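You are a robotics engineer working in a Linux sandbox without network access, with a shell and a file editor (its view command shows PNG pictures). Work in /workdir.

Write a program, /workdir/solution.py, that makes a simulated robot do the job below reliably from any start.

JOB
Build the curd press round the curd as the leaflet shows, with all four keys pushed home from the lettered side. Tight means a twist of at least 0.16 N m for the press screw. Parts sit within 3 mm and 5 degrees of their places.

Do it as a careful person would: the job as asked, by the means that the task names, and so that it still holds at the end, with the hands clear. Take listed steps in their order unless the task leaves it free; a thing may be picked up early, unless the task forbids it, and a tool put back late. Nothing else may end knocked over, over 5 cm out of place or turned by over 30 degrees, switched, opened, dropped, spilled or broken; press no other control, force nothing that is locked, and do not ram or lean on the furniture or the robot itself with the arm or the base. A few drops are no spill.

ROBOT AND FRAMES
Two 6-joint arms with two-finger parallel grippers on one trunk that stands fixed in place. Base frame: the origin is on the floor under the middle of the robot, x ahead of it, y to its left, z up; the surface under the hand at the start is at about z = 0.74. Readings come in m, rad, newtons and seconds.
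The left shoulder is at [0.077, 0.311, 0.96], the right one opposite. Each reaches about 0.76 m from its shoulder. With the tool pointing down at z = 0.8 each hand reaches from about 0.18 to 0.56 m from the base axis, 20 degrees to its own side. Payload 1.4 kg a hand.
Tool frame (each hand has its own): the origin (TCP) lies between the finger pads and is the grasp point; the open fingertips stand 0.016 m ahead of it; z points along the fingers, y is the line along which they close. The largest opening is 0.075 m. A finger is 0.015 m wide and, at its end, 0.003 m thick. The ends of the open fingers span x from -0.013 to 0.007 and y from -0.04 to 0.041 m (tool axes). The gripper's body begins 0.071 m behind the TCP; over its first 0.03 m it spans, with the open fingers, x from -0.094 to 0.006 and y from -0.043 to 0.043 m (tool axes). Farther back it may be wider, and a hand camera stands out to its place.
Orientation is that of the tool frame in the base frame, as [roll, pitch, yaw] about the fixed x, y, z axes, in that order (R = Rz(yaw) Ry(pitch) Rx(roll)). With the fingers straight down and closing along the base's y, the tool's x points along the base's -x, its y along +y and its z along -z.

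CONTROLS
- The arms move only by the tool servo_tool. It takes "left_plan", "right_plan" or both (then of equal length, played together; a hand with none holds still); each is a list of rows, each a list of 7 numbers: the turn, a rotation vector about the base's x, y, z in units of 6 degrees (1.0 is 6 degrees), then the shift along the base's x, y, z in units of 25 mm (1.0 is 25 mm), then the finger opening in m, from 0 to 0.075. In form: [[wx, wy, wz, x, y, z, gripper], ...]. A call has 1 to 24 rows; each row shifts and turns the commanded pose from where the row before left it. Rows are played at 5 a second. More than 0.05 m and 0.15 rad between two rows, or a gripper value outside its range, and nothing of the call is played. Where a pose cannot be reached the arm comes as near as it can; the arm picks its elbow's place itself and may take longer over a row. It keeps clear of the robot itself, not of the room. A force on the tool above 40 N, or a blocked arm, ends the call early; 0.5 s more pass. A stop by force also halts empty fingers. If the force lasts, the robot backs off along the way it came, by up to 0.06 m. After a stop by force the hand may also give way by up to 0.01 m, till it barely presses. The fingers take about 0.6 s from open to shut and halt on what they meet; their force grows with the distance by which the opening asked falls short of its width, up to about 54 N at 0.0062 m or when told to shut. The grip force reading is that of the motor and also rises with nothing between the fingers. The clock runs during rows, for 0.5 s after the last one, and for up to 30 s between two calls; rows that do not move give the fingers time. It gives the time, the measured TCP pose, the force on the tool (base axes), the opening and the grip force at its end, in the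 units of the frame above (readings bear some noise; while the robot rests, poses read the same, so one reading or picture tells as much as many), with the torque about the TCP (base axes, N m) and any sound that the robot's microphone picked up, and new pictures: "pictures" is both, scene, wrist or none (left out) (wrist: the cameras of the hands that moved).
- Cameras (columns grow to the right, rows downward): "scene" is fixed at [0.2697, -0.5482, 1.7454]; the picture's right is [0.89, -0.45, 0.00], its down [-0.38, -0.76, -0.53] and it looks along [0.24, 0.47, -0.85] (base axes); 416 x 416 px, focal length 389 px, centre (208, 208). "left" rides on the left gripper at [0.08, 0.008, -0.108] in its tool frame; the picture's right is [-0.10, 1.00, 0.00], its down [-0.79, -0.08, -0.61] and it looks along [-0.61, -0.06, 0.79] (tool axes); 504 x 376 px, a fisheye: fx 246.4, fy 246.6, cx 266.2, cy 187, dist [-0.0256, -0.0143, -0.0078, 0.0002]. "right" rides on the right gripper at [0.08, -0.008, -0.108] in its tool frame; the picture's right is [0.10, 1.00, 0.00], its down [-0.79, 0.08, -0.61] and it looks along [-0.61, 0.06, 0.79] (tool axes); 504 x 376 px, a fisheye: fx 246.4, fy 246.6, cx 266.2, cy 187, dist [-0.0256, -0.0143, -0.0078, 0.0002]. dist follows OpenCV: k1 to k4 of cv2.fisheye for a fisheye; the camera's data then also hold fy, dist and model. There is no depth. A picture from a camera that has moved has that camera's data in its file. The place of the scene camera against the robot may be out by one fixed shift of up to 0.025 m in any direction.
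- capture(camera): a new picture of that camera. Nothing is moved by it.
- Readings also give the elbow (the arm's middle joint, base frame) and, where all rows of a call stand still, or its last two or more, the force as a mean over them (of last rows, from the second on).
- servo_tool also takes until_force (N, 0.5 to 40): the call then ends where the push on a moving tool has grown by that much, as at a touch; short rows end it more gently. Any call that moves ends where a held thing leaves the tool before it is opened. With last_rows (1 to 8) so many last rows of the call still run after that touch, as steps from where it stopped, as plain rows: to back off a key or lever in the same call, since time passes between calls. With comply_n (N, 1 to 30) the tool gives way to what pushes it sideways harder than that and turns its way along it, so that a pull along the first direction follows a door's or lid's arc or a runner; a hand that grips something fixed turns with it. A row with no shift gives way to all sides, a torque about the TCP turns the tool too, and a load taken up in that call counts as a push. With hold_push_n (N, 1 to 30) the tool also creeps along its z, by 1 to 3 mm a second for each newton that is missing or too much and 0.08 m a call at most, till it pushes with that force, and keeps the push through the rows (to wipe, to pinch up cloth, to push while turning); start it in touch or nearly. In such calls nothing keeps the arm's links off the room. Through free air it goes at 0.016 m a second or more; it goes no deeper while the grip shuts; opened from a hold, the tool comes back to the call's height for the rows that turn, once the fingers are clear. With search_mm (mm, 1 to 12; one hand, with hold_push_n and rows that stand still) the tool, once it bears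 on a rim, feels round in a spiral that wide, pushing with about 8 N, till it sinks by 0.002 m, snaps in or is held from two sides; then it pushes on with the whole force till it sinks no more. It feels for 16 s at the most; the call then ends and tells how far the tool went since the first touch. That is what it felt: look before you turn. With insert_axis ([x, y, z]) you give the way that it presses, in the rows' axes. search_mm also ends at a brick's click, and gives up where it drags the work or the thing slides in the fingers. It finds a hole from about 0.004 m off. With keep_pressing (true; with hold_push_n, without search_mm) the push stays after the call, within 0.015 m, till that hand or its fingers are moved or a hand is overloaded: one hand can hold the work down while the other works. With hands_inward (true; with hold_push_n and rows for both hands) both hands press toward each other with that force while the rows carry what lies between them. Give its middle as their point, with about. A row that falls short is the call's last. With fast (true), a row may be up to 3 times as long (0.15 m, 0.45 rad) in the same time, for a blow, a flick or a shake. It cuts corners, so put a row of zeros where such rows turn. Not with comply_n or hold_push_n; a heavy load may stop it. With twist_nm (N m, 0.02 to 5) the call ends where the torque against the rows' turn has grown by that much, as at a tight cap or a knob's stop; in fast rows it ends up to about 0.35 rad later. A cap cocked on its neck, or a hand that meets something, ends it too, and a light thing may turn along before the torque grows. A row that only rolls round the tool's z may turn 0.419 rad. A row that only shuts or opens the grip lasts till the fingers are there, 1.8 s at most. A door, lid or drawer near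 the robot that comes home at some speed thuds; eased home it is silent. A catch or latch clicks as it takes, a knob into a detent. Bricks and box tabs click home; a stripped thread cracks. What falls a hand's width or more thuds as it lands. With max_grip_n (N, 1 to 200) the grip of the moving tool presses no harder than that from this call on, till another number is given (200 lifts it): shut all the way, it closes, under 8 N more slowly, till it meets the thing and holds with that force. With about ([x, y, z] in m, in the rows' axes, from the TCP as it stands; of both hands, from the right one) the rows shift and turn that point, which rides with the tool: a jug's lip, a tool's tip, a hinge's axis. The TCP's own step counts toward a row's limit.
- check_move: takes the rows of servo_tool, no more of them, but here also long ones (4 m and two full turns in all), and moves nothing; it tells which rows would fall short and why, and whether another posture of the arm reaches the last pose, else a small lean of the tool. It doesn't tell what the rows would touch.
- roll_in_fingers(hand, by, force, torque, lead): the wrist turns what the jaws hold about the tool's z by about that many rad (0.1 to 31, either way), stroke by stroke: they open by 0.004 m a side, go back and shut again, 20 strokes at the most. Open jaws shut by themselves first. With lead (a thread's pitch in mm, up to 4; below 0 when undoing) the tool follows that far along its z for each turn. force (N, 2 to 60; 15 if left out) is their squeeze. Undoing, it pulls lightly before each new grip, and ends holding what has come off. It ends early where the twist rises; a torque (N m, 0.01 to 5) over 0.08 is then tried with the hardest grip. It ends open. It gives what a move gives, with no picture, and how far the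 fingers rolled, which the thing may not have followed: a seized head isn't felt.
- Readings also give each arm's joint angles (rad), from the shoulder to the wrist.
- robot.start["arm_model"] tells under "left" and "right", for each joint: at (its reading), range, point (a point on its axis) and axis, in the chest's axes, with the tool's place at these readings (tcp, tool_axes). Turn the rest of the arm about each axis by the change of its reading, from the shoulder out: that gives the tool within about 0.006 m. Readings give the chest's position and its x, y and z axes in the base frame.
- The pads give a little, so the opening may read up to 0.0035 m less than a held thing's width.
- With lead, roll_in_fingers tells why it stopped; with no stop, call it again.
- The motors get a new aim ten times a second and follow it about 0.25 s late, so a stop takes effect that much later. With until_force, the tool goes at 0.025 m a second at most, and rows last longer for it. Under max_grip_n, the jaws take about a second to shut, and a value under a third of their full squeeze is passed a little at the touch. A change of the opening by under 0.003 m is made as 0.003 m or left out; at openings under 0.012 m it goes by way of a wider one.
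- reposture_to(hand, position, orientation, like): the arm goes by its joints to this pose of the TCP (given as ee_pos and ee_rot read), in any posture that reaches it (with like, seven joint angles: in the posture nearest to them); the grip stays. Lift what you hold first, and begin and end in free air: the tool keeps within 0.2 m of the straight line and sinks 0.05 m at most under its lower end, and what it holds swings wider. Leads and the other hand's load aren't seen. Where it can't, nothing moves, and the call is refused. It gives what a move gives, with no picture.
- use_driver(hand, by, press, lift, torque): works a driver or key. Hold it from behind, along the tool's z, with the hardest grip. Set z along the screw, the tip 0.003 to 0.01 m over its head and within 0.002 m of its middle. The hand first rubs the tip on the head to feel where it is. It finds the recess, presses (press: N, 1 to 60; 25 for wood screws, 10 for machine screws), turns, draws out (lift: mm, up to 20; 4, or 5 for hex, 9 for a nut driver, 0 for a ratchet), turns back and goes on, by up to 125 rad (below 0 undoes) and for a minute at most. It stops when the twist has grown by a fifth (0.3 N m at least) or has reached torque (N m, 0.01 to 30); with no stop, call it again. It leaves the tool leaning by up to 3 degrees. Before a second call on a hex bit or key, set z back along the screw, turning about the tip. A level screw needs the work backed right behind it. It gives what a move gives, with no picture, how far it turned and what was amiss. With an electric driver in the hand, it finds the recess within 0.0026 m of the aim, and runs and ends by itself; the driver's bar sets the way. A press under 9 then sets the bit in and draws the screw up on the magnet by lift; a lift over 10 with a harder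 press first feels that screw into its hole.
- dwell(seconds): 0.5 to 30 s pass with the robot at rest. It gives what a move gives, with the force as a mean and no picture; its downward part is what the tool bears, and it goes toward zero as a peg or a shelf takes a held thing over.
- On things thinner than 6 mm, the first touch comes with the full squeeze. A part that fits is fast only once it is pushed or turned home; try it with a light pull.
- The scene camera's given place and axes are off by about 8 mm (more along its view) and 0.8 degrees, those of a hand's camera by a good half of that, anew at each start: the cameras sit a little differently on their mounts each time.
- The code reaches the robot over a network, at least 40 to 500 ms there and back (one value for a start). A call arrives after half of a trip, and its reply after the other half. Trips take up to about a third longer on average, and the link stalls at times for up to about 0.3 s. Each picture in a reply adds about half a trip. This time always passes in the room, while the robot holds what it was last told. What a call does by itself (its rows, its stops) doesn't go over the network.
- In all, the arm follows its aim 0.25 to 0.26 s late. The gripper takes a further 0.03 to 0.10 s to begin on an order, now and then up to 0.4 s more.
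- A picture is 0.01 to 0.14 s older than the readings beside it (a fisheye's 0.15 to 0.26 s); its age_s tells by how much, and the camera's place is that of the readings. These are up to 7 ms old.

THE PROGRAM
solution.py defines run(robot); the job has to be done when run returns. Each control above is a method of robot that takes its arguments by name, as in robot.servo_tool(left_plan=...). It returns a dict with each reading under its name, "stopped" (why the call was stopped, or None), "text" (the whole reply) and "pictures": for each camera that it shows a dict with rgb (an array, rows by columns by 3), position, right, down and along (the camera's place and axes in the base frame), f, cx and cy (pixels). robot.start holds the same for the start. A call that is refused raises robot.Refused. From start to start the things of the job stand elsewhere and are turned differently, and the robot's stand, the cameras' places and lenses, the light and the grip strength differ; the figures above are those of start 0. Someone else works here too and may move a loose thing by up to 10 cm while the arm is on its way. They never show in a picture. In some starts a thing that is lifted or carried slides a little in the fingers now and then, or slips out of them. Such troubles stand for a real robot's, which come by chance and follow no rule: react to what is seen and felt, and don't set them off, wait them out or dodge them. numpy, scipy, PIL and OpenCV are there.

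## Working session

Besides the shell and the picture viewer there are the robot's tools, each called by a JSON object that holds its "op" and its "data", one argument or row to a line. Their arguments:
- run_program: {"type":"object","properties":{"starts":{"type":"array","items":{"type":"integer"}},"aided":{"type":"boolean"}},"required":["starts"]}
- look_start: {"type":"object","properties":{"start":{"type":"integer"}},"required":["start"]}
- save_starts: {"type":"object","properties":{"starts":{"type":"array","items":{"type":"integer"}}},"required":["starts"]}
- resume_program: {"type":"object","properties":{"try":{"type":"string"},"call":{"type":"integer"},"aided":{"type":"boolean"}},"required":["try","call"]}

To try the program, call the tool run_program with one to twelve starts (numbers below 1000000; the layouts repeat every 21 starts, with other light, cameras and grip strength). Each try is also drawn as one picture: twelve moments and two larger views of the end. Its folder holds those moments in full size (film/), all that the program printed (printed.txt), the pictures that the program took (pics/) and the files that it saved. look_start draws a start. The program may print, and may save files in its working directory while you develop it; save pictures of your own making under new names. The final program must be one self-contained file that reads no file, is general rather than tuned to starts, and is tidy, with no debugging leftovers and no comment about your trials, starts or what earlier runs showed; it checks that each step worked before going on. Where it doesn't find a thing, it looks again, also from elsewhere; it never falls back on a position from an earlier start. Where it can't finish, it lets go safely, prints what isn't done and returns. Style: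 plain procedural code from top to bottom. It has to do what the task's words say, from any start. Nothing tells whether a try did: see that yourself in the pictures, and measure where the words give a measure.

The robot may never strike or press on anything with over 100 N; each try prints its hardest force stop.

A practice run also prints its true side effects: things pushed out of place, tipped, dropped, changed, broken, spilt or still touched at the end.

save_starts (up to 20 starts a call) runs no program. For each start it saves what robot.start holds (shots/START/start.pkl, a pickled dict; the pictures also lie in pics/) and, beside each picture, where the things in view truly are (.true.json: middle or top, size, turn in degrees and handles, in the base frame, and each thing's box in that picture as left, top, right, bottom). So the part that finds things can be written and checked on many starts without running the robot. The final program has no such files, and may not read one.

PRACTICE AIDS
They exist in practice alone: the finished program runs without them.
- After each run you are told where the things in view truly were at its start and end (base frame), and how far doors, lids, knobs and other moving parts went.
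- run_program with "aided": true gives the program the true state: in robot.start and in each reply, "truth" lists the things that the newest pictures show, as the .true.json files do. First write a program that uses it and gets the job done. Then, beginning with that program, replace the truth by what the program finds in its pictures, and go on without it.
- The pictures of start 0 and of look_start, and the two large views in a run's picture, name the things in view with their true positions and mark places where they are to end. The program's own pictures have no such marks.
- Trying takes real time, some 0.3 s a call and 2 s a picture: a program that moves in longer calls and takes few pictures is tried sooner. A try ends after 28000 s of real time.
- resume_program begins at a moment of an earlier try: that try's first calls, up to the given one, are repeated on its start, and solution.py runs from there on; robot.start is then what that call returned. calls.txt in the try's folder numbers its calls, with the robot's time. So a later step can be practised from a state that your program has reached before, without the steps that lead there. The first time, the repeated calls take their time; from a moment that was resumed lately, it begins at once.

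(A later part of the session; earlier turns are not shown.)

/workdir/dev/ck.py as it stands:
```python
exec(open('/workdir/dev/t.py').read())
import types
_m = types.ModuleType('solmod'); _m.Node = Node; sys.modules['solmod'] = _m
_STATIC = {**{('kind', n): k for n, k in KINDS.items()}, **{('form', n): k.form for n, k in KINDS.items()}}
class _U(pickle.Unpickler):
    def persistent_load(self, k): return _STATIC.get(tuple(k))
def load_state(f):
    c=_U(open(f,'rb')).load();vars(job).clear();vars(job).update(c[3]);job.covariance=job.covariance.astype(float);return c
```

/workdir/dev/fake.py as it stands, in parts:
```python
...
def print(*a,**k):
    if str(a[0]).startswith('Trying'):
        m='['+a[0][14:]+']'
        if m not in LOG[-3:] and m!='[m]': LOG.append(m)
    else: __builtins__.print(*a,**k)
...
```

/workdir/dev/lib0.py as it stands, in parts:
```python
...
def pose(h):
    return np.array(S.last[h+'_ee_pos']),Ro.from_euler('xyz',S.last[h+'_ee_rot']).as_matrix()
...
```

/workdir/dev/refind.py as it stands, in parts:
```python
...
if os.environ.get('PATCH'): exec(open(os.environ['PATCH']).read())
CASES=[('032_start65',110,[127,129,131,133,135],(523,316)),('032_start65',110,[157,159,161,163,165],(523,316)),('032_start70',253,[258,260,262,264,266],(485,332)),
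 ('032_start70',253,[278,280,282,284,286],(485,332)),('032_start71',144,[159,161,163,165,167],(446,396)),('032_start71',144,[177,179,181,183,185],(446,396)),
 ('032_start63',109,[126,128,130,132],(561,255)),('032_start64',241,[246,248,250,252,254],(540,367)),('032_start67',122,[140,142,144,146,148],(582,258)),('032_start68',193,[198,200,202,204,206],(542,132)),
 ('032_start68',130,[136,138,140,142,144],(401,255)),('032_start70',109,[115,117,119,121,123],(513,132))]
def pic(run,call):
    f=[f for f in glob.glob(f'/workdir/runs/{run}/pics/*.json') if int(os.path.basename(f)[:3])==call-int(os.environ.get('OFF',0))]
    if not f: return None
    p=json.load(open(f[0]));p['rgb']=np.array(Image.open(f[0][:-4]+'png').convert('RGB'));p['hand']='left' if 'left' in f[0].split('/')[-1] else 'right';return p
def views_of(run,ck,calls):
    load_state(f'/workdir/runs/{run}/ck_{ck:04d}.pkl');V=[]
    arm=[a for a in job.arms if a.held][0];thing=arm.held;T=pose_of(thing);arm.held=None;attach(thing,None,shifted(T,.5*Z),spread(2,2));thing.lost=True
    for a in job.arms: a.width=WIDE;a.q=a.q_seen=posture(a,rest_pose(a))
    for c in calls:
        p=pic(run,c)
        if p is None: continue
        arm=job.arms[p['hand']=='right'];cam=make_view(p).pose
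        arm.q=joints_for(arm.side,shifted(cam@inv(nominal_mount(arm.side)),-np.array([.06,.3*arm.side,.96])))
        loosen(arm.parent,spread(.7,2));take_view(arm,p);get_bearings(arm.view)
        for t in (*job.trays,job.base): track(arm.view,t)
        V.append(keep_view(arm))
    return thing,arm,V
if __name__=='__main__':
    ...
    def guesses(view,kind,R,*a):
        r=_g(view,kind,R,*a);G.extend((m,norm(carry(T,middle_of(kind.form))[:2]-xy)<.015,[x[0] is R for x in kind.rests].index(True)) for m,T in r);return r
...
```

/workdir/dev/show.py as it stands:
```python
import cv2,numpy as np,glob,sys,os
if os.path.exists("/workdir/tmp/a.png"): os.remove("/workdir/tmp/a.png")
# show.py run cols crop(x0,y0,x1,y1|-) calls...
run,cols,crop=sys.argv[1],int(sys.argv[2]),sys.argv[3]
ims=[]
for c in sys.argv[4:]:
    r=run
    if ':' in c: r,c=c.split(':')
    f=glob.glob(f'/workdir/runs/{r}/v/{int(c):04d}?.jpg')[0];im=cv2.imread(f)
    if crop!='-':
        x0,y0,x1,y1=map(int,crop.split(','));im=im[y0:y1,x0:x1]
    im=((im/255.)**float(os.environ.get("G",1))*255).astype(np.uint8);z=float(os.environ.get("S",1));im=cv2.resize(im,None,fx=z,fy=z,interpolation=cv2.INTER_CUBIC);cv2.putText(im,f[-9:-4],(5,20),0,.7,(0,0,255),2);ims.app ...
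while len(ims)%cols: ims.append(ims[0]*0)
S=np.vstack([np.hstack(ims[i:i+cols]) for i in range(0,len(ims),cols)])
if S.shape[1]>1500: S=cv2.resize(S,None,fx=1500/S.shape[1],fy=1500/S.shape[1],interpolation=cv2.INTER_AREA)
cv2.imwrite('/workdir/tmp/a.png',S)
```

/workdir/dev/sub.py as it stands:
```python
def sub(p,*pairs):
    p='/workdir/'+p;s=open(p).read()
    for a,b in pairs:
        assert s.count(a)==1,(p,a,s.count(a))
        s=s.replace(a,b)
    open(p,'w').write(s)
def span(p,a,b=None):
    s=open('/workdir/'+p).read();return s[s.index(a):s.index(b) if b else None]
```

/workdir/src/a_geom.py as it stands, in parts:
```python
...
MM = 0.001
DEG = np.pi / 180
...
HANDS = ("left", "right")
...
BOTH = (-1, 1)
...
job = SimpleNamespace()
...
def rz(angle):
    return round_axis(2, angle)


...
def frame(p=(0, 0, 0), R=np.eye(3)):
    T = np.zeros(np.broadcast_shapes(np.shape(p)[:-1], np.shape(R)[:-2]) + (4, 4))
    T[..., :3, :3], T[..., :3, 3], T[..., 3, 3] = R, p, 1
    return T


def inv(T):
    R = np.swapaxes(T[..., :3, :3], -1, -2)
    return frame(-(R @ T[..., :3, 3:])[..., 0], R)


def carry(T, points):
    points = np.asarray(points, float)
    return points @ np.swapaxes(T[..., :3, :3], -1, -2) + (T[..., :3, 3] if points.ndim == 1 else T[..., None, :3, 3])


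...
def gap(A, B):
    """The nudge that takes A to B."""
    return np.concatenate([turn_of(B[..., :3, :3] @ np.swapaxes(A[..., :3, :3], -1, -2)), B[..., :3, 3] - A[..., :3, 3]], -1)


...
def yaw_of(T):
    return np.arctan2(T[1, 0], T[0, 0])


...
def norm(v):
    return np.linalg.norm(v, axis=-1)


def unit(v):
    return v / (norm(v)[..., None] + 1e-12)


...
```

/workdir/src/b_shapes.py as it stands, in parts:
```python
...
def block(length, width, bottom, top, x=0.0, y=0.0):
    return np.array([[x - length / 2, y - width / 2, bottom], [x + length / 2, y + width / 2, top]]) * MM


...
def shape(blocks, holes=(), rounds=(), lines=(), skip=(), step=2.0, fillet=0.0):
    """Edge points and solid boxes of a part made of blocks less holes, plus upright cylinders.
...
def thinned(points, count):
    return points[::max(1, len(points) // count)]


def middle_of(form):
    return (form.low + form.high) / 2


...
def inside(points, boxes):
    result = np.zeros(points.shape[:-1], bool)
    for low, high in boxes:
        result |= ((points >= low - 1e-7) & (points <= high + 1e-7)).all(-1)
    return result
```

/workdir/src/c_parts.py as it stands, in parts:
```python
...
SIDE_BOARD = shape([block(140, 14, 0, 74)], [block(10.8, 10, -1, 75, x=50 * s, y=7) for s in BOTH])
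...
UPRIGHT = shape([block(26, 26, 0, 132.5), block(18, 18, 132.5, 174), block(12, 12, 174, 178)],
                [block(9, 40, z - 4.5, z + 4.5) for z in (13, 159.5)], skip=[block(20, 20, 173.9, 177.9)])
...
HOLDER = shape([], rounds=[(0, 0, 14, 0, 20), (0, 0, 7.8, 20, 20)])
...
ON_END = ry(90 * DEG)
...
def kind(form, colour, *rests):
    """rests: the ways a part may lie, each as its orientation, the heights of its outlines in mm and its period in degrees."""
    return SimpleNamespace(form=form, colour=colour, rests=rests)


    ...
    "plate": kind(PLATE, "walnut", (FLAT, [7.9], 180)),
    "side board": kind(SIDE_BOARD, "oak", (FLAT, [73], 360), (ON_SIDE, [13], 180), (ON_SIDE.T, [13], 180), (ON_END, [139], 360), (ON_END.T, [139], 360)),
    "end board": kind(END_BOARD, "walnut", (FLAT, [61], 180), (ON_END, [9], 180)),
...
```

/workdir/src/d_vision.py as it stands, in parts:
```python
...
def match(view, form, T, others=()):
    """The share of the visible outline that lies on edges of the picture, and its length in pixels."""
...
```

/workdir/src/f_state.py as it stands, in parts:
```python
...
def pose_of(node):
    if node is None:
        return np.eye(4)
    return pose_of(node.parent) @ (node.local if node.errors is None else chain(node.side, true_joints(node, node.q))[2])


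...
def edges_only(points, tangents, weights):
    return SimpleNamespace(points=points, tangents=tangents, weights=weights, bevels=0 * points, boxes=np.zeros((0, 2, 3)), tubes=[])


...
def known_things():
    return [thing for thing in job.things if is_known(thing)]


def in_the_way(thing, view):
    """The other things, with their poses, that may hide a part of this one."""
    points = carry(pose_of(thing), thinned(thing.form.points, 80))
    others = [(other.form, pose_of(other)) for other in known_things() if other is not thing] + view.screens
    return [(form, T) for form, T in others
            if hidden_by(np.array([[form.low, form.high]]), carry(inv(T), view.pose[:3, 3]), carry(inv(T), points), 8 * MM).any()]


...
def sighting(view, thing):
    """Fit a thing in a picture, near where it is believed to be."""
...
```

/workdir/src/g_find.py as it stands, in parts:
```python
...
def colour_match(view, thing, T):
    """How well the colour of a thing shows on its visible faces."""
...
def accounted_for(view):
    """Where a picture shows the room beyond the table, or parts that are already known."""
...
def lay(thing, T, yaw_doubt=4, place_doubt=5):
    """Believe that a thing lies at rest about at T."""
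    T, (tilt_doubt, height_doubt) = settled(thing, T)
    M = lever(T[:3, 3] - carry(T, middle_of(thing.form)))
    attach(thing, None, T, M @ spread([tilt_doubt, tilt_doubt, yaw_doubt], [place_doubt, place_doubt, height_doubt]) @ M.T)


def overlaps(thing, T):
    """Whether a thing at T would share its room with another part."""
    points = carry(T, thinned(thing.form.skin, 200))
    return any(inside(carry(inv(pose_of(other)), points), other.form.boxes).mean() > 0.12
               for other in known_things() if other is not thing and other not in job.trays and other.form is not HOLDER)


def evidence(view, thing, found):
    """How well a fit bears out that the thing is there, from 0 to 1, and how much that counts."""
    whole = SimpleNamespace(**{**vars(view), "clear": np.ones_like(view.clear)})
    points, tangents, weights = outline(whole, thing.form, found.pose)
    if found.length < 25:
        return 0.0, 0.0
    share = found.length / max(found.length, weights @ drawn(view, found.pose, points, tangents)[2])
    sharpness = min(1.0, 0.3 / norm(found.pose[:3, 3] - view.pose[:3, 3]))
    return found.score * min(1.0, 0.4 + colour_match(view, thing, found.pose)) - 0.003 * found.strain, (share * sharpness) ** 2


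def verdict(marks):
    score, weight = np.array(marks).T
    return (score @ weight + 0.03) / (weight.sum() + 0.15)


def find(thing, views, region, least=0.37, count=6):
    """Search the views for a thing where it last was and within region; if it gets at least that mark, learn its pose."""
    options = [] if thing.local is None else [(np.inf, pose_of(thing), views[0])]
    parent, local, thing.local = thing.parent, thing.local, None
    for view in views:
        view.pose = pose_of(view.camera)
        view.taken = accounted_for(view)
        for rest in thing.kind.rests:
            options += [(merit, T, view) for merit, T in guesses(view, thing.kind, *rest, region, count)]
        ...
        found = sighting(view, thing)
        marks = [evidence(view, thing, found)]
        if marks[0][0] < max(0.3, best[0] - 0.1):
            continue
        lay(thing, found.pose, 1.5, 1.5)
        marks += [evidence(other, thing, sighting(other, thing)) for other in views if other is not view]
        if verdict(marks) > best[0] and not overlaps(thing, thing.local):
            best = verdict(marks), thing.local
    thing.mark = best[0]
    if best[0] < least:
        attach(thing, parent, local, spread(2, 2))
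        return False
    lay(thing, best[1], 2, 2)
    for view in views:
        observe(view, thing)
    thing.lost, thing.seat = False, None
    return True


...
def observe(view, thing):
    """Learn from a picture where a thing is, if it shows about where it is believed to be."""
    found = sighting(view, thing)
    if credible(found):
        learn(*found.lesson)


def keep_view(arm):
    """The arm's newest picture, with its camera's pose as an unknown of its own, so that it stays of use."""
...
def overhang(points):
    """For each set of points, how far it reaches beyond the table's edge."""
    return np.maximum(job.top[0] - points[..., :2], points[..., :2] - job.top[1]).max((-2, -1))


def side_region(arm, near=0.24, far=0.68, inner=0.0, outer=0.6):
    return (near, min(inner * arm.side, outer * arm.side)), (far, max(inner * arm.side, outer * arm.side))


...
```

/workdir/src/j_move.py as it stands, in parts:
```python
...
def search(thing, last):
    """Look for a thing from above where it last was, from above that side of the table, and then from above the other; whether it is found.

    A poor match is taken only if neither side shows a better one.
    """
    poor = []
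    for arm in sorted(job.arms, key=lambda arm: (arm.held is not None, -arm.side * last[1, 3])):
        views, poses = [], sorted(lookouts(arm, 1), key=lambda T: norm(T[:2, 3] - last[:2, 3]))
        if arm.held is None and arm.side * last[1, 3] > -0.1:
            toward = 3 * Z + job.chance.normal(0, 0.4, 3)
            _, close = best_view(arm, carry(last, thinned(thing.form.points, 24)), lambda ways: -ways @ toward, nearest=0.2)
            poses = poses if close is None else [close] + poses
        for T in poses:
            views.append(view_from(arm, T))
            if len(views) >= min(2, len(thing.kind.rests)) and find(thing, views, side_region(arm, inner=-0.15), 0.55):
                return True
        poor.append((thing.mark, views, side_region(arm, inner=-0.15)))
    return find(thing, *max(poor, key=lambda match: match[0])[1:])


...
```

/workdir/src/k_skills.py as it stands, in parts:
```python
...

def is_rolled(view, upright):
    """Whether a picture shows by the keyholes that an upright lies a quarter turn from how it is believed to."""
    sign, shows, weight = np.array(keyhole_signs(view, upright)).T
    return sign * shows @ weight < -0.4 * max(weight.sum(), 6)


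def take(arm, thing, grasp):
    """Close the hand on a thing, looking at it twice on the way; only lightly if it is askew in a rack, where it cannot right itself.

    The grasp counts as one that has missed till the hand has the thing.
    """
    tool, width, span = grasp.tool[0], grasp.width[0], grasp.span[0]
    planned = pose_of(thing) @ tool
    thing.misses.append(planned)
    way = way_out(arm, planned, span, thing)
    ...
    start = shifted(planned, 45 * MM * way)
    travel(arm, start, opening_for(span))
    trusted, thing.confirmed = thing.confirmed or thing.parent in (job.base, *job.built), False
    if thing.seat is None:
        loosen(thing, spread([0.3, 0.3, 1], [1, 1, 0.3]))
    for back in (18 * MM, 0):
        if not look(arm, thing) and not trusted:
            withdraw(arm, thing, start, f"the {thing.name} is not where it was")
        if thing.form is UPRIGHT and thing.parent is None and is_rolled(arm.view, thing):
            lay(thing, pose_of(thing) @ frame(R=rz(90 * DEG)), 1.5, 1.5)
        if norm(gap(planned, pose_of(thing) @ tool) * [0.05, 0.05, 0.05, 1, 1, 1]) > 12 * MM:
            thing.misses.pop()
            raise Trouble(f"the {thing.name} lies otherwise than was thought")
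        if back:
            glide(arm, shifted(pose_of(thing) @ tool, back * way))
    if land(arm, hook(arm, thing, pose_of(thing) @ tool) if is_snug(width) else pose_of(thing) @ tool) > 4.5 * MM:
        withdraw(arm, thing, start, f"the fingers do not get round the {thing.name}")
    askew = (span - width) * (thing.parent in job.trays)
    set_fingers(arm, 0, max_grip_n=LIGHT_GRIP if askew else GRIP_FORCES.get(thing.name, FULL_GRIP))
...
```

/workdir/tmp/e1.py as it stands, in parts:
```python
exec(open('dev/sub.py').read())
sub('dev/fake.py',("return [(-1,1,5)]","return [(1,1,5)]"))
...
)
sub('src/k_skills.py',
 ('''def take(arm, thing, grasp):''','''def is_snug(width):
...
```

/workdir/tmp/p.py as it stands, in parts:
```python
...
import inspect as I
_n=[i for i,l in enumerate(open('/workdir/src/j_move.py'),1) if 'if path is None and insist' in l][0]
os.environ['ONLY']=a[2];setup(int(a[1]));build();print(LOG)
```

```bash
cd /workdir; python3 - <<'E'
s=open('dev/refind.py').read()
a=s.index("    f=[f for f in glob");b=s.index("    p=json.load")
s=s[:a]+"""    caps=[int(l.split()[0]) for l in open(f'/workdir/runs/{run}/calls.txt') if 'capture' in l]
    if call not in caps: return None
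    f=[[f for f in sorted(glob.glob(f'/workdir/runs/{run}/pics/*.json')) if not os.path.basename(f).startswith('000')][caps.index(call)]]
"""+s[b:]
open('dev/refind.py','w').write(s)
E
grep -c capture runs/032_start71/calls.txt; ls runs/032_start71/pics/*.json | wc -l
python3 dev/refind.py 0 2 4 6 8 10 > tmp/o1.txt 2>&1 & python3 dev/refind.py 1 3 5 7 9 11 > tmp/o2.txt 2>&1; wait; sort -n tmp/o1.txt tmp/o2.txt
```

```text
133
136
                                                                       ~~~~~^^^
                                                                       ~~~~~^^^
    ok=find(thing,V,side_region(arm,inner=-.15),.3);guesses=_g;G.sort(key=lambda g:-g[0])
    ok=find(thing,V,side_region(arm,inner=-.15),.3);guesses=_g;G.sort(key=lambda g:-g[0])
    options = [] if thing.local is None else [(np.inf, pose_of(thing), views[0])]
    options = [] if thing.local is None else [(np.inf, pose_of(thing), views[0])]
  File "/workdir/dev/refind.py", line 33, in <module>
  File "/workdir/dev/refind.py", line 33, in <module>
  File "/workdir/src/g_find.py", line 194, in find
  File "/workdir/src/g_find.py", line 194, in find
0 032_start65 5 False 0.28 False False ranks [(48, 2), (62, 2), (124, 1)] top [3, 4, 3, 4, 0, 3, 4, 3, 4, 0, 0, 0] 4s
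IndexError: list index out of range
IndexError: list index out of range
Traceback (most recent call last):
Traceback (most recent call last):
1 032_start65 5 False 0.0 False False ranks [] top [3, 4, 3, 4, 3, 4, 3, 4, 3, 4, 3, 4] 4s
2 032_start70 5 False 0.0 False False ranks [(65, 1), (76, 1), (81, 2), (91, 2)] top [3, 3, 4, 4, 3, 4, 3, 4, 3, 4, 3, 4] 4s
3 032_start70 5 False 0.0 False False ranks [(41, 1), (85, 2), (90, 2), (101, 1)] top [3, 4, 3, 4, 3, 4, 3, 4, 3, 4, 3, 4] 4s
4 032_start71 5 False 0.0 False False ranks [(74, 2), (84, 2), (90, 2), (101, 1)] top [3, 4, 3, 4, 3, 4, 3, 4, 0, 3, 4, 0] 4s
5 032_start71 5 False 0.0 False False ranks [(24, 2), (74, 2), (77, 1), (90, 2)] top [3, 4, 3, 4, 3, 4, 3, 4, 3, 4, 3, 4] 4s
6 032_start63 4 True 0.57 [-232.   13.  756.] [ 0.02 -1.   -0.04] ranks [] top [3, 4, 3, 4, 2, 3, 4, 0, 3, 4, 0, 3] 3s
7 032_start64 5 False 0.2 False False ranks [(104, 0), (109, 0)] top [3, 4, 3, 4, 3, 4, 3, 4, 3, 4, 3, 4] 4s
8 032_start67 5 False 0.0 False False ranks [] top [3, 4, 3, 4, 3, 4, 3, 4, 3, 4, 3, 4] 4s
9 032_start68 5 False 0.0 False False ranks [(49, 0)] top [3, 4, 3, 4, 3, 4, 3, 4, 3, 4, 3, 4] 4s
```

```bash
cd /workdir; cat > tmp/e2.py <<'E'
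exec(open('dev/sub.py').read())
sub('src/c_parts.py',
 ('''(ON_END, [139], 360), (ON_END.T, [139], 360)),''','''(ON_END, [], 0), (ON_END.T, [], 0)),'''),
 ('''each as its orientation, the heights of its outlines in mm and its period in degrees."""''','''each as its orientation and, if it is sought so, the heights of its outlines in mm and its period in degrees."""'''))
old=span('src/g_find.py','def find(thing','    thing.mark = best[0]')
new='''def best_match(thing, options, views, count, best):
    """Try so many of the options, each a merit, a pose and its view; the mark and the pose of what then is the best match."""
    tried = []
    for _, T, view in sorted(options, key=lambda o: -o[0]):
        if len(tried) >= count or any(norm(gap(T, U)[3:]) < 4 * MM and norm(gap(T, U)[:3]) < 6 * DEG for U in tried):
            continue
        lay(thing, T)
        if overlaps(thing, thing.local) or overhang(carry(T, middle_of(thing.form)[None])) > -15 * MM:
            continue
        tried.append(T)
        found = sighting(view, thing)
        marks = [evidence(view, thing, found)]
        if marks[0][0] < max(0.3, best[0] - 0.1):
            continue
        lay(thing, found.pose, 1.5, 1.5)
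        marks += [evidence(other, thing, sighting(other, thing)) for other in views if other is not view]
        if verdict(marks) > best[0] and not overlaps(thing, thing.local):
            best = verdict(marks), thing.local
    return best


def find(thing, views, region, least=0.37, count=6):
    """Search the views for a thing where it last was and within region; if it gets at least that mark, learn its pose."""
    ways = [] if thing.local is None else [[(0, pose_of(thing), views[0])]]
    parent, local, thing.local, best = thing.parent, thing.local, None, (0.0, None)
    for view in views:
        view.pose = pose_of(view.camera)
        view.taken = accounted_for(view)
    for R, levels, period in thing.kind.rests:
        ways.append([(merit, T, view) for view in views if levels for merit, T in guesses(view, thing.kind, R, levels, period, region, count)])
    for options in ways:
        best = best_match(thing, options, views, 2 * count, best)
'''
sub('src/g_find.py',(old,new))
s=open('dev/refind.py').read().replace("[115,117,119,121,123]","[116,118,120,122,124,126,128]").replace("[136,138,140,142,144]","list(range(136,156))")
s=s.replace("    return thing,arm,V","    V=[v for v,h in zip(V,H) if h=='left'];return thing,job.arms[0],V[:5]").replace("V=[]\n","V=[];H=[]\n").replace("V.append(keep_view(arm))","V.append(keep_view(arm));H.append(p['hand'])")
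open('dev/refind.py','w').write(s)
E
python3 tmp/e2.py; python3 dev/refind.py 0 2 4 6 8 10 > tmp/o1.txt 2>&1 & python3 dev/refind.py 1 3 5 7 9 11 > tmp/o2.txt 2>&1; wait; sort -n tmp/o1.txt tmp/o2.txt | cut -c1-110
```

```text
                                                                ~~~~~^^^
    ok=find(thing,V,side_region(arm,inner=-.15),.3);guesses=_g;G.sort(key=lambda g:-g[0])
    ways = [] if thing.local is None else [[(0, pose_of(thing), views[0])]]
  File "/workdir/dev/refind.py", line 33, in <module>
  File "/workdir/src/g_find.py", line 215, in find
0 032_start65 5 True 0.61 [ -2.   2. 768.] [ 0.01 -0.98 -0.2 ] ranks [(16, 2), (22, 2), (64, 1)] top [0, 0, 0,
IndexError: list index out of range
Traceback (most recent call last):
2 032_start70 5 True 0.53 [  3. -12. 758.] [-0.01  1.    0.03] ranks [(17, 1), (24, 1), (29, 2), (35, 2)] top 
4 032_start71 5 True 0.58 [  1.  -2. 763.] [ 0.   -0.98 -0.2 ] ranks [(14, 2), (24, 2), (30, 2), (41, 1)] top 
6 032_start63 4 True 0.58 [-235.   64.  756.] [ 0.   -1.   -0.07] ranks [] top [2, 0, 0, 0, 0, 0, 2, 0, 0, 1, 
8 032_start67 5 True 0.42 [-183.   99.  750.] [ 0.03 -1.    0.07] ranks [] top [0, 0, 0, 0, 0, 0, 0, 0, 0, 0, 
10 032_start68 5 True 0.56 [ -0.   0. 786.] [ 0. -0.  1.] ranks [(0, 0), (1, 0), (14, 0)] top [0, 0, 0, 0, 0, 
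```

```bash
cd /workdir; G=.75 python3 dev/show.py 032_start63 3 100,0,900,560 147 149 160 032_start64:246 032_start64:248 032_start64:250 032_start67:140 032_start67:142 032_start68:200
```

```text
(no output)
```

View /workdir/tmp/a.png

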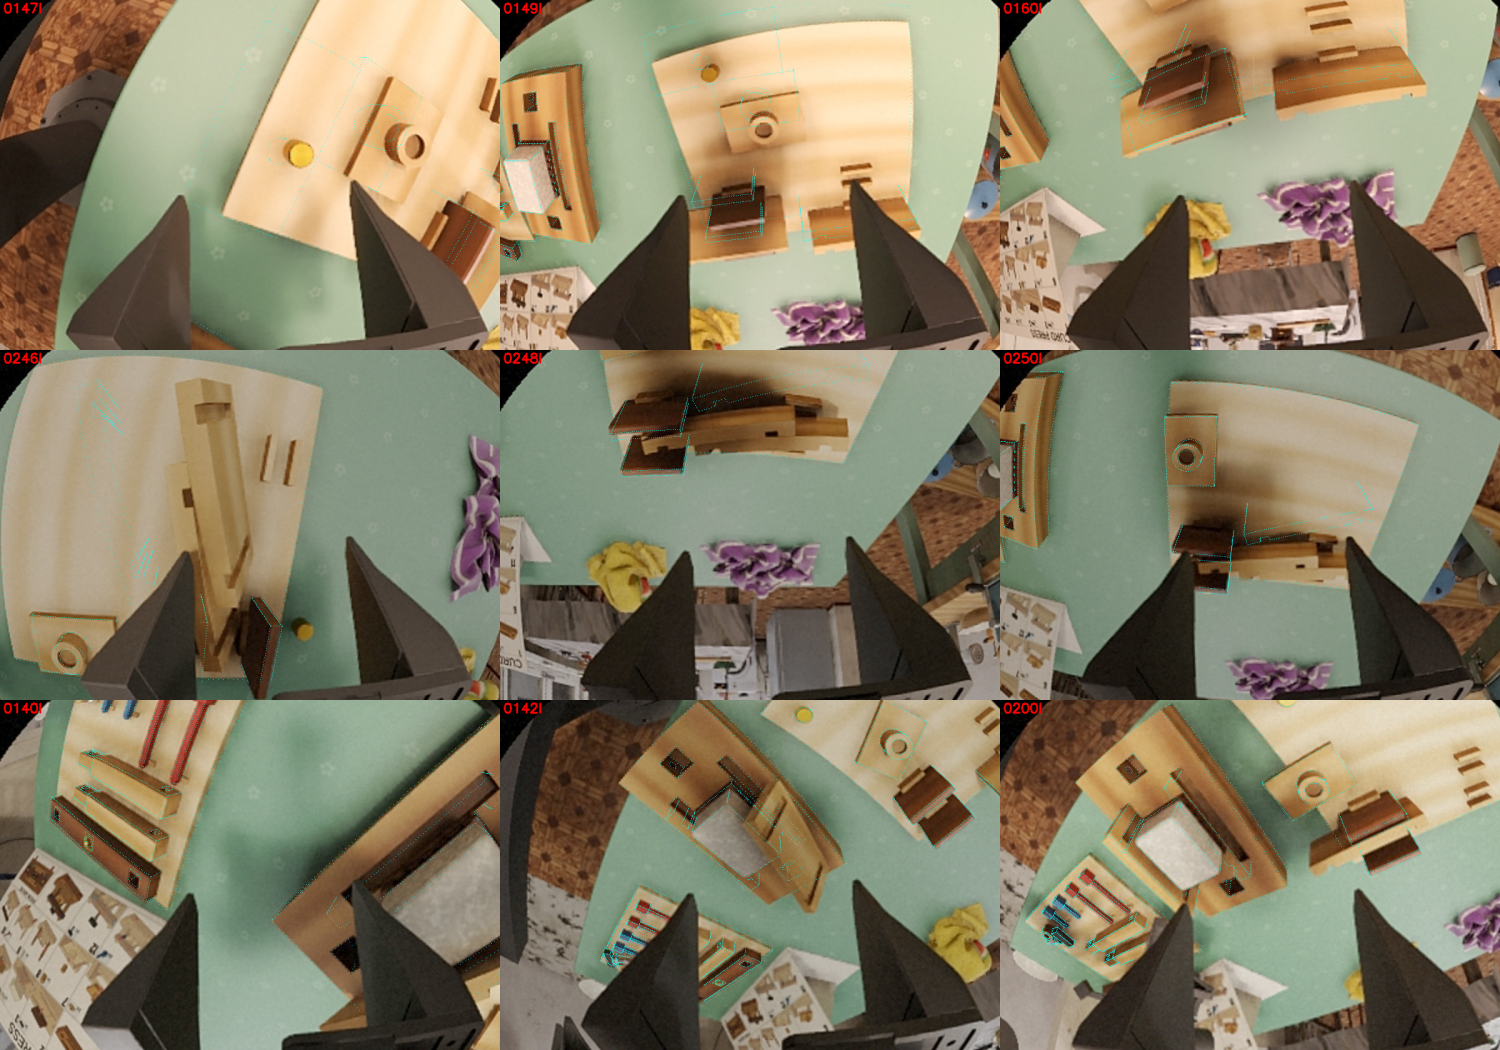

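```bash
cd /workdir; cat > tmp/e2.py <<'E'
exec(open('dev/sub.py').read())
old=span('src/g_find.py','def overlaps(','def evidence(')
new='''def overlaps(thing, T):
    """Whether a thing at T would share its room with another part."""
    others = [(other.form, pose_of(other)) for other in known_things() if other is not thing and other not in job.trays and other.form is not HOLDER]
    return any(inside(carry(inv(V) @ U, thinned(inner.skin, 200)), outer.boxes).mean() > 0.12
               for other in others for (inner, U), (outer, V) in itertools.permutations(((thing.form, T), other)))


'''
sub('src/g_find.py',(old,new))
s=open('dev/refind.py').read().replace("[157,159,161,163,165]","list(range(137,160))").replace("[278,280,282,284,286]","list(range(277,290))").replace("list(range(136,156))","list(range(140,156))")
s=s.replace("[177,179,181,183,185]","list(range(176,190))").replace("('032_start64',241,[246,248,250,252,254],(540,367)),('032_start67',122,[140,142,144,146,148],(582,258))","('032_start68',193,list(range(217,230)),(542,132)),('032_start68',193,list(range(237,250)),(542,132))").replace("[116,118,120,122,124,126,128]","list(range(114,130))")
open('dev/refind.py','w').write(s)
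E
python3 tmp/e2.py; python3 dev/refind.py 0 2 4 6 8 10 > tmp/o1.txt 2>&1 & python3 dev/refind.py 1 3 5 7 9 11 > tmp/o2.txt 2>&1; wait; sort -n tmp/o1.txt tmp/o2.txt | sed 's/top.*\]//'; grep -n "^def inside" -A4 src/*.py;  grep -n "skin" src/b_shapes.py
```

```text
0 032_start65 5 True 0.61 [ -2.   2. 768.] [ 0.01 -0.98 -0.2 ] ranks [(16, 2), (22, 2), (64, 1)]  4s
1 032_start65 5 True 0.61 [ -0.   0. 766.] [ 0.01 -0.97 -0.23] ranks [(19, 2), (32, 2), (56, 2), (60, 1)]  3s
2 032_start70 5 True 0.53 [  3. -12. 758.] [-0.01  1.    0.03] ranks [(17, 1), (24, 1), (29, 2), (35, 2)]  3s
3 032_start70 5 True 0.5 [  3. -12. 758.] [-0.01  1.    0.03] ranks [(1, 1), (23, 2), (34, 2), (47, 1)]  4s
4 032_start71 5 True 0.58 [  1.  -2. 763.] [ 0.   -0.98 -0.2 ] ranks [(14, 2), (24, 2), (30, 2), (41, 1)]  3s
5 032_start71 5 True 0.69 [  1.  -2. 764.] [-0.01 -0.98 -0.19] ranks [(4, 2), (14, 2), (17, 1), (28, 2)]  4s
6 032_start63 4 True 0.52 [-237.   81.  758.] [-0.   -1.   -0.08] ranks []  3s
7 032_start68 5 True 0.46 [-166.  195.  754.] [-0.03 -1.   -0.02] ranks [(0, 0), (1, 0), (4, 0)]  4s
8 032_start68 5 True 0.42 [-166.  193.  754.] [-0.03 -1.   -0.06] ranks [(2, 0), (8, 0), (17, 0), (18, 0)]  3s
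9 032_start68 5 True 0.41 [-166.  193.  751.] [ 0.03 -1.    0.02] ranks [(9, 0)]  4s
10 032_start68 5 True 0.56 [ -0.  -0. 786.] [ 0. -0.  1.] ranks [(0, 0), (1, 0), (15, 0)]  3s
11 032_start70 2 True 0.65 [ -0.   0. 753.] [-0.   -0.98 -0.19] ranks [(0, 2), (3, 1), (24, 1), (34, 1)]  2s
src/b_shapes.py:112:def inside(points, boxes):
src/b_shapes.py-113-    result = np.zeros(points.shape[:-1], bool)
src/b_shapes.py-114-    for low, high in boxes:
src/b_shapes.py-115-        result |= ((points >= low - 1e-7) & (points <= high + 1e-7)).all(-1)
src/b_shapes.py-116-    return result
77:                           skin=skin_of(boxes, 2.5 * step * MM), bevels=np.array(outward)[keep] * fillet * MM)
101:def skin_of(boxes, step):
```

```bash
cd /workdir; for s in 63 65 68 70 71; do grep -E "^ *[0-9]+ .*(look|fits|=====)" runs/032_start$s/log.txt | awk '/===== 4/{f=1} f&&/fits True/{print $1; }' | tr '\n' ' '; echo; done; G=.8 python3 dev/show.py 032_start63 3 150,0,850,480 197 032_start65:282 032_start65:331 032_start68:183 032_start70:243 032_start71:288
```

```text
197 
252 282 331 
183 
172 196 243 
153 238 288 
```

View /workdir/tmp/a.png

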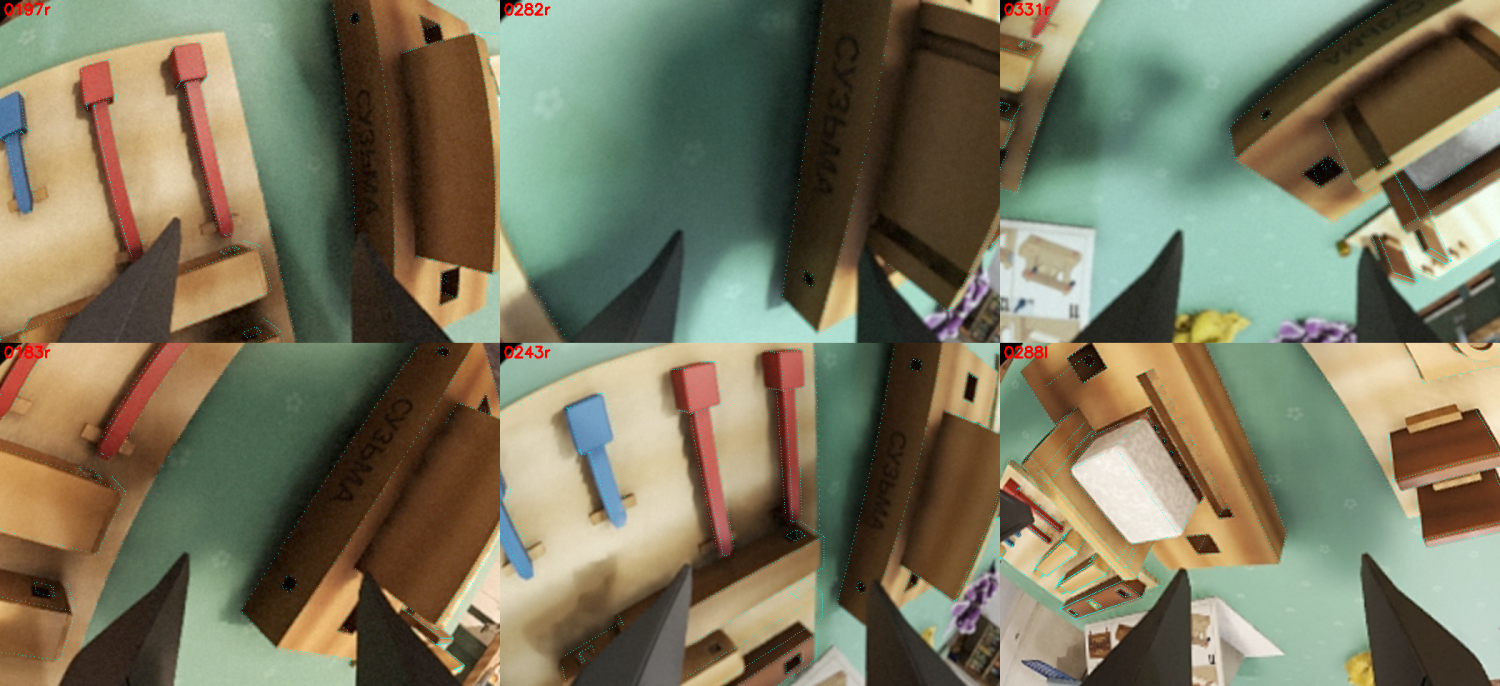

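```bash
cd /workdir; sed -n '/^def edge_strength/,/^def hidden_by/p;/^def outline/,/^def jacobian/p;/^def match/,/^def fit/p' src/d_vision.py; sed -n '/^def shape/,/^def skin_of/p' src/b_shapes.py | head -20
```

```text
def edge_strength(view, uv, normals):
    """How sharply the picture changes across the normals at uv, less its change along the edge."""
    uu, mixed, vv = np.moveaxis(sample(view.slopes, 2 * uv + 0.5), -1, 0)
    nu, nv = normals[..., 0].astype(np.float32), normals[..., 1].astype(np.float32)
    across = uu * nu ** 2 + mixed * (2 * nu * nv) + vv * nv ** 2
    return np.sqrt(np.maximum(3 * across - 2 * (uu + vv), 0))


# ---------------------------------------------------------------- fitting a shape to a picture

EDGE_FLOOR = 0.025
EDGE_ERROR = 0.3 * MM


def hidden_by(boxes, eye, points, margin):
def outline(view, form, T, others=(), margin=1.0 * MM):
    """The edge points of form at T that view can see: points and tangents in form's frame, and weights."""
    eye = carry(inv(T), view.pose[:3, 3])
    pieces = [(form.points, form.tangents, form.weights, form.bevels)]
    for x, y, radius, bottom, top in form.tubes:
        bearing = np.arctan2(eye[1] - y, eye[0] - x)
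        spread = np.arccos(min(1.0, radius / np.hypot(eye[0] - x, eye[1] - y)))
        n = max(2, round((top - bottom) / (2 * MM)))
        for a in (bearing - spread, bearing + spread):
            flank = [[x + radius * np.cos(a), y + radius * np.sin(a), bottom + (top - bottom) * (i + 0.5) / n] for i in range(n)]
            pieces.append((flank, [Z * (top - bottom) / n] * n, np.ones(n), np.zeros((n, 3))))
    points, tangents, weights, bevels = map(np.concatenate, zip(*pieces))
    seen = np.flatnonzero(is_clear(view, pixels(view, carry(inv(view.pose) @ T, points))))
    seen = seen[~hidden_by(form.boxes, eye, points[seen], -0.1 * MM)]
    for other, place in others:
        into = inv(place) @ T
        bounds = np.array([[other.low, other.high]])
        near = seen[hidden_by(bounds, carry(into, eye), carry(into, points[seen]), margin)]
        if len(near):
            seen = np.setdiff1d(seen, near[hidden_by(other.boxes, carry(into, eye), carry(into, points[near]), margin)])
    edges = points[seen], tangents[seen], weights[seen]
    return rounded(eye, *edges, bevels[seen]) if bevels.any() else edges


def drawn(view, T, points, tangents):
    """Pixels, unit normals and lengths in pixels of edge pieces."""
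    into = inv(view.pose) @ T
    uv = pixels(view, carry(into, points))
    along = pixels(view, carry(into, points + tangents * 0.1)) - uv
    length = np.hypot(along[:, 0], along[:, 1]) + 1e-9
    return uv, np.column_stack([-along[:, 1], along[:, 0]]) / length[:, None], length * 10


def edge_peaks(view, uv, normals, reach):
    """Offsets and merits of the picture's edges along each normal, within reach pixels."""
    step = 0.5 if reach < 5 else 1.0
    offsets = np.arange(-reach - step, reach + 1.5 * step, step)
    offsets = offsets.astype(np.float32)
    places = np.stack([uv[:, a, None].astype(np.float32) + offsets * normals[:, a, None].astype(np.float32) for a in (0, 1)], -1)
    s = edge_strength(view, places, normals[:, None])
    before, middle, after = s[:, :-2], s[:, 1:-1], s[:, 2:]
    peak = (middle > before) & (middle >= after) & is_clear(view, places[:, 1:-1])
    fine = np.clip((before - after) / np.minimum(2 * (before - 2 * middle + after), -1e-9), -0.5, 0.5)
    return offsets[1:-1] + fine * step, peak * middle ** 2 / (middle ** 2 + EDGE_FLOOR ** 2) * np.sqrt(0.3 + np.minimum(middle / 0.15, 0.7))


def jacobian(view, T, points, normals):
def match(view, form, T, others=()):
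    """The share of the visible outline that lies on edges of the picture, and its length in pixels."""
    points, tangents, weights = outline(view, form, T, others)
    if len(points) < 4:
        return 0.0, 0.0
    uv, normals, length = drawn(view, T, points, tangents)
    offsets, merit = edge_peaks(view, uv, normals, 2)
    weights = weights * length
    return float((merit * np.exp(-offsets ** 2 / 2)).max(1) @ weights / weights.sum()), float(weights.sum())


def fit(view, form, T, known, others=(), blurs=(4, 2.5, 1.5, 1.0, 0.7), prior=None):
def shape(blocks, holes=(), rounds=(), lines=(), skip=(), step=2.0, fillet=0.0):
    """Edge points and solid boxes of a part made of blocks less holes, plus upright cylinders.

    rounds are (x, y, radius, bottom, top); one with bottom == top is only a circle. lines are further
    edges, and no edges are kept inside the blocks of skip. The outer edges are rounded by fillet.
    """
    points, tangents, weights, boxes = [], [], [], []

    def add_line(a, b, weight):
        n = max(1, round(norm(b - a) / (step * MM)))
        points.extend(a + (b - a) * (np.arange(n)[:, None] + 0.5) / n)
        tangents.extend([(b - a) / n] * n)
        weights.extend([weight] * n)

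    if len(blocks):
        grid = [np.unique(np.round([b[:, a] for b in (*blocks, *holes)], 6)) for a in range(3)]
        middles = np.stack(np.meshgrid(*[(g[1:] + g[:-1]) / 2 for g in grid], indexing="ij"), -1)
        full = inside(middles, blocks) & ~inside(middles, holes)
        boxes = list(merged_boxes(full, grid))
        for axis in range(3):
```

```bash
cd /workdir; cat > tmp/g1.py <<'E'
__name__='x'
exec(open('/workdir/dev/refind.py').read())
def bars(xs):
    b=np.array([((x,7,z),(0,0,2)) for x in xs for z in range(15,62,2)])*MM
    return edges_only(b[:,0],b[:,1],np.ones(len(b)))
GR=[bars([s*x for s in BOTH]) for x in (44.6,55.4)];PL=[bars([s*x for s in BOTH]) for x in (20,30)]
def sig(view,board):
    view.pose,T=pose_of(view.camera),pose_of(board);eye=carry(inv(T),view.pose[:3,3]);sign=np.sign(eye[1])
    U=T@frame(R=rz((sign<0)*np.pi));o=in_the_way(board,view)
    r=[match(view,g,U,o) for g in GR+PL]
    return f'{sign:+.0f} c{abs(unit(eye-middle_of(board.form))[1]):.2f} L{r[0][1]:.0f} '+' '.join(f'{a:.2f}' for a,_ in r)
for k in map(int,sys.argv[1:]):
    run,ck,calls,xy=CASES[k];thing,arm,V=views_of(run,ck,calls)
    find(thing,V,side_region(arm,inner=-.15),.3);print(k,thing.mark,pose_of(thing)[2,:3].round(1),' | '.join(sig(v,thing) for v in V))
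    for o in job.things:
        if o.name=='side board' and o is not thing and o.parent in job.trays: print('    rack',' | '.join(sig(v,o) for v in V))
E
python3 tmp/g1.py 0 1 2 3 > tmp/o1.txt 2>&1 & python3 tmp/g1.py 4 5 10 11 > tmp/o2.txt 2>&1; wait; cat tmp/o1.txt tmp/o2.txt
```

```text
0 0.6051459730446609 [ 0.  -1.  -0.2] -1 c0.50 L0 0.00 0.00 0.00 0.00 | -1 c0.90 L52 0.66 0.26 0.00 0.00 | -1 c0.89 L53 0.32 0.66 0.00 0.00 | -1 c0.83 L22 0.33 0.65 0.00 0.00 | -1 c0.91 L68 0.33 0.57 0.08 0.01
    rack -1 c0.42 L0 0.00 0.00 0.00 0.00 | -1 c0.63 L42 0.01 0.00 0.01 0.00 | -1 c0.74 L39 0.00 0.00 0.05 0.00 | -1 c0.81 L19 0.00 0.00 0.04 0.00 | -1 c0.73 L50 0.00 0.00 0.02 0.01
1 0.6050167081837292 [ 0.  -1.  -0.2] -1 c0.55 L0 0.00 0.00 0.00 0.00 | -1 c0.92 L64 0.68 0.63 0.00 0.00 | -1 c0.90 L54 0.64 0.76 0.00 0.00 | -1 c0.86 L24 0.58 0.25 0.00 0.00 | -1 c0.93 L63 0.68 0.71 0.05 0.04
    rack -1 c0.31 L0 0.00 0.00 0.00 0.00 | -1 c0.60 L41 0.00 0.01 0.01 0.01 | -1 c0.74 L40 0.00 0.00 0.04 0.00 | -1 c0.79 L19 0.00 0.00 0.03 0.00 | -1 c0.70 L44 0.00 0.00 0.02 0.00
2 0.5253897067802517 [-0.  1.  0.] +1 c0.54 L0 0.00 0.00 0.00 0.00 | +1 c0.85 L28 0.63 0.91 0.00 0.00 | +1 c0.88 L60 0.76 0.86 0.00 0.01 | +1 c0.91 L51 0.93 0.89 0.01 0.01 | +1 c0.78 L57 0.58 0.80 0.00 0.00
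3 0.4987208142094048 [-0.  1.  0.] +1 c0.55 L0 0.00 0.00 0.00 0.00 | +1 c0.90 L27 0.60 0.91 0.00 0.00 | +1 c0.85 L64 0.58 0.80 0.00 0.00 | +1 c0.76 L56 0.64 0.55 0.00 0.00 | +1 c0.87 L75 0.92 0.86 0.00 0.01
4 0.5848758394180882 [ 0.  -1.  -0.2] -1 c0.99 L79 0.56 0.66 0.00 0.00 | -1 c0.94 L40 0.52 0.88 0.00 0.00 | -1 c0.91 L63 0.78 0.75 0.00 0.00 | -1 c0.88 L61 0.77 0.87 0.00 0.01 | -1 c0.74 L0 0.00 0.00 0.00 0.00
    rack -1 c0.44 L18 0.00 0.00 0.01 0.02 | -1 c0.60 L42 0.00 0.00 0.01 0.00 | -1 c0.63 L21 0.04 0.03 0.05 0.01 | -1 c0.71 L40 0.00 0.00 0.01 0.01 | -1 c0.56 L42 0.01 0.01 0.02 0.02
5 0.691220801718622 [-0.  -1.  -0.2] -1 c0.98 L82 0.51 0.71 0.00 0.00 | -1 c0.97 L37 0.46 0.97 0.00 0.00 | -1 c0.93 L64 0.71 0.83 0.00 0.01 | -1 c0.86 L32 0.92 0.71 0.01 0.00 | -1 c0.80 L0 0.00 0.00 0.00 0.00
    rack -1 c0.27 L13 0.02 0.00 0.08 0.04 | -1 c0.59 L43 0.01 0.00 0.00 0.03 | -1 c0.62 L36 0.02 0.00 0.02 0.03 | -1 c0.74 L40 0.00 0.00 0.01 0.00 | -1 c0.62 L46 0.00 0.00 0.00 0.00
10 0.5637828476005711 [ 0. -0.  1.] -1 c0.73 L0 0.00 0.00 0.00 0.00 | -1 c0.28 L5 0.02 0.01 0.00 0.00 | +1 c0.07 L33 0.55 0.66 0.33 0.38 | -1 c0.10 L40 0.34 0.48 0.28 0.28 | +1 c0.30 L25 0.97 0.88 0.00 0.07
    rack -1 c0.42 L0 0.00 0.00 0.00 0.00 | -1 c0.60 L42 0.01 0.00 0.01 0.01 | -1 c0.71 L40 0.00 0.00 0.03 0.00 | -1 c0.79 L20 0.01 0.02 0.09 0.00 | -1 c0.67 L51 0.00 0.00 0.03 0.02
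11 0.6463231405738381 [-0.  -1.  -0.2] -1 c0.84 L0 0.00 0.01 0.00 0.00 | -1 c0.88 L65 0.00 0.01 0.01 0.00
    rack -1 c0.30 L0 0.00 0.00 0.00 0.00 | -1 c0.48 L22 0.01 0.02 0.02 0.06
```

```bash
cd /workdir; cat > tmp/e2.py <<'E'
exec(open('dev/sub.py').read())
sub('src/k_skills.py',(span('src/k_skills.py','def is_rolled(','def take('),''),
 ('''        if thing.form is UPRIGHT and thing.parent is None and is_rolled(arm.view, thing):
            lay(thing, pose_of(thing) @ frame(R=rz(90 * DEG)), 1.5, 1.5)
''','''        tell_way_round(thing, [arm.view])
'''))
sub('src/g_find.py',('''        observe(view, thing)
    thing.lost, thing.seat = False, None
''','''        observe(view, thing)
    tell_way_round(thing, views)
    thing.lost, thing.seat = False, None
'''))
open('src/g_find.py','a').write('''

GROOVES = shape([block(1, 1, 37, 38)], lines=[((s * x, 7, 14), (s * x, 7, 60)) for s in BOTH for x in (44.6, 55.4)], skip=[block(2, 2, 36, 39)])


def groove_signs(view, board):
    """Like keyhole_signs, for the edges of the grooves on the face of a side board that a picture shows."""
    view.pose, T = pose_of(view.camera), pose_of(board)
    facing = unit(carry(inv(T), view.pose[:3, 3]) - middle_of(board.form))[1]
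    score, length = match(view, GROOVES, T @ frame(R=rz(np.pi * (facing < 0))), in_the_way(board, view))
    return [(np.sign(facing), min(score / 0.2 - 1, 1), length * max(abs(facing) - 0.15, 0) / 3)]


def tell_way_round(thing, views):
    """Turn what is believed of a loose upright or side board if the views show its keyholes or its grooves on other faces."""
    if thing.parent is None and thing.form in (UPRIGHT, SIDE_BOARD):
        signs, angle = (keyhole_signs, 90) if thing.form is UPRIGHT else (groove_signs, 180)
        sign, shows, weight = np.array([row for view in views for row in signs(view, thing)]).T
        if sign * shows @ weight < -0.4 * max(weight.sum(), 6):
            lay(thing, pose_of(thing) @ frame(R=rz(angle * DEG)), 1.5, 1.5)
''')
sub('src/g_find.py',("thing.form in (UPRIGHT, SIDE_BOARD):",'thing.name in ("upright", "side board"):'))
sub('src/j_move.py',("len(views) >= min(2, len(thing.kind.rests))","len(views) >= min(4, len(thing.kind.rests))"))
s=open('dev/refind.py').read().replace("(513,132))]","(513,132)),('031_start66',173,list(range(176,186)),(0,0))]").replace("V=[v for v,h in zip(V,H) if h=='left'];return thing,job.arms[0],V[:5]","k=int(thing.name=='upright');V=[v for v,h in zip(V,H) if h==HANDS[k]];return thing,job.arms[k],V[:5]")
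open('dev/refind.py','w').write(s)
E
python3 tmp/e2.py; ls runs/031_start66 | grep ck | tr '\n' ' '; grep -E "FORCED|find upr" runs/031_start66/log.txt
cat > tmp/g2.py <<'E'
__name__='x'
exec(open('/workdir/dev/refind.py').read())
_ev=evidence;_ov=overlaps
for k in map(int,sys.argv[1:]):
    run,ck,calls,xy=CASES[k];thing,arm,V=views_of(run,ck,calls);xy=np.array(xy)*MM
    near=lambda T:norm(carry(T,middle_of(thing.form))[:2]-xy)<.02 and T[2,2]>.9
    def evidence(view,thing,f):
        r=_ev(view,thing,f)
        if near(f.pose): print('ev',[v is view for v in V].index(True),np.round(r,2),round(f.score,2),round(f.length),round(f.strain),round(colour_match(view,thing,f.pose),2),(carry(f.pose,middle_of(thing.form))/MM).round(),round(yaw_of(f.pose)/DEG))
        return r
    def overlaps(thing,T):
        r=_ov(thing,T)
        if near(T) and r: print('overlap',(carry(T,middle_of(thing.form))/MM).round())
        return r
    find(thing,V,side_region(arm,inner=-.15),.3);print(k,[(pose_of(t)[:3,3]/MM).round() for t in job.things if t.name=='end board'])
E
python3 tmp/g2.py 7 | head -30
```

```text
ck_0020.pkl ck_0033.pkl ck_0045.pkl ck_0057.pkl ck_0079.pkl ck_0096.pkl ck_0106.pkl ck_0122.pkl ck_0145.pkl ck_0161.pkl ck_0194.pkl   59  101.2 FORCED DROP plate 17 of 23
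 108  180.8 FORCED DROP upright 9 of 14
 112  190.1 find upright True 0.68 [ 521. -228.  765.]
 150  260.1 find upright True 0.62 [ 509. -366.  763.]
 162  274.2 FORCED DROP upright 2 of 14
 166  283.2 find upright False 0.45 False
 168  288.0 find upright False 0.43 False
 170  291.2 find upright False 0.51 False
 172  294.4 find upright False 0.51 False
 174  298.1 find upright False 0.52 False
 176  303.2 find upright False 0.0 False
 178  308.4 find upright False 0.0 False
 180  311.5 find upright False 0.31 False
 182  314.3 find upright False 0.0 False
 184  317.7 find upright False 0.0 False
 184  317.7 find upright True 0.52 [ 510. -362.  763.]
overlap [533. 137. 787.]
overlap [533. 131. 787.]
ev 3 [0.51 0.29] 0.61 253 31 0.68 [545. 115. 780.] -87
overlap [533. 121. 787.]
overlap [533. 116. 787.]
overlap [533. 147. 787.]
overlap [527. 138. 787.]
7 [array([529., 155., 750.]), array([584., 153., 751.])]
```

```bash
cd /workdir; sed -i "s/('031_start66',173,list(range(176,186)),(0,0))/('031_start66',161,list(range(163,176)),(510,-362)),('031_start66',106,list(range(109,114)),(521,-228))/" dev/refind.py; cat > tmp/g3.py <<'E'
_k=keyhole_signs
def keyhole_signs(v,t):
    r=_k(v,t);print('   ',np.round(r[1:],1).tolist());return r
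E
PATCH=tmp/g3.py python3 dev/refind.py 12 13 > tmp/o1.txt 2>&1 & python3 dev/refind.py 0 2 4 10 11 > tmp/o2.txt 2>&1; wait; cat tmp/o1.txt tmp/o2.txt | sed 's/ranks.*\]//'
```

```text
    []
    [[1.0, 1.0, 0.6], [-1.0, -1.0, 3.4]]
    [[1.0, 1.0, 1.3], [1.0, 1.0, 1.1], [-1.0, -1.0, 2.4], [-1.0, -1.0, 2.1]]
    [[1.0, 1.0, 1.5], [1.0, 1.0, 1.4], [-1.0, -1.0, 1.8], [-1.0, -1.0, 1.7]]
    [[1.0, -0.2, 0.6], [1.0, 1.0, 1.1], [-1.0, -1.0, 3.1], [-1.0, -1.0, 4.0]]
12 031_start66 5 True 0.52 [ -0.   0. 763.] [ 1.   -0.01  0.  ]  3s
    [[-1.0, 1.0, 7.4]]
13 031_start66 1 True 0.68 [ -0.  -0. 763.] [ 0. -1. -0.]  1s
0 032_start65 5 True 0.61 [ -2.   2. 763.] [-0.    0.99 -0.17]  4s
2 032_start70 5 True 0.53 [  3. -12. 758.] [-0.01  1.    0.03]  4s
4 032_start71 5 True 0.58 [  1.  -2. 757.] [ 0.  1. -0.]  4s
10 032_start68 5 True 0.56 [ -0.  -0. 786.] [ 0. -0.  1.]  4s
11 032_start70 2 True 0.65 [ -0.   0. 753.] [-0.   -0.98 -0.19]  2s
```

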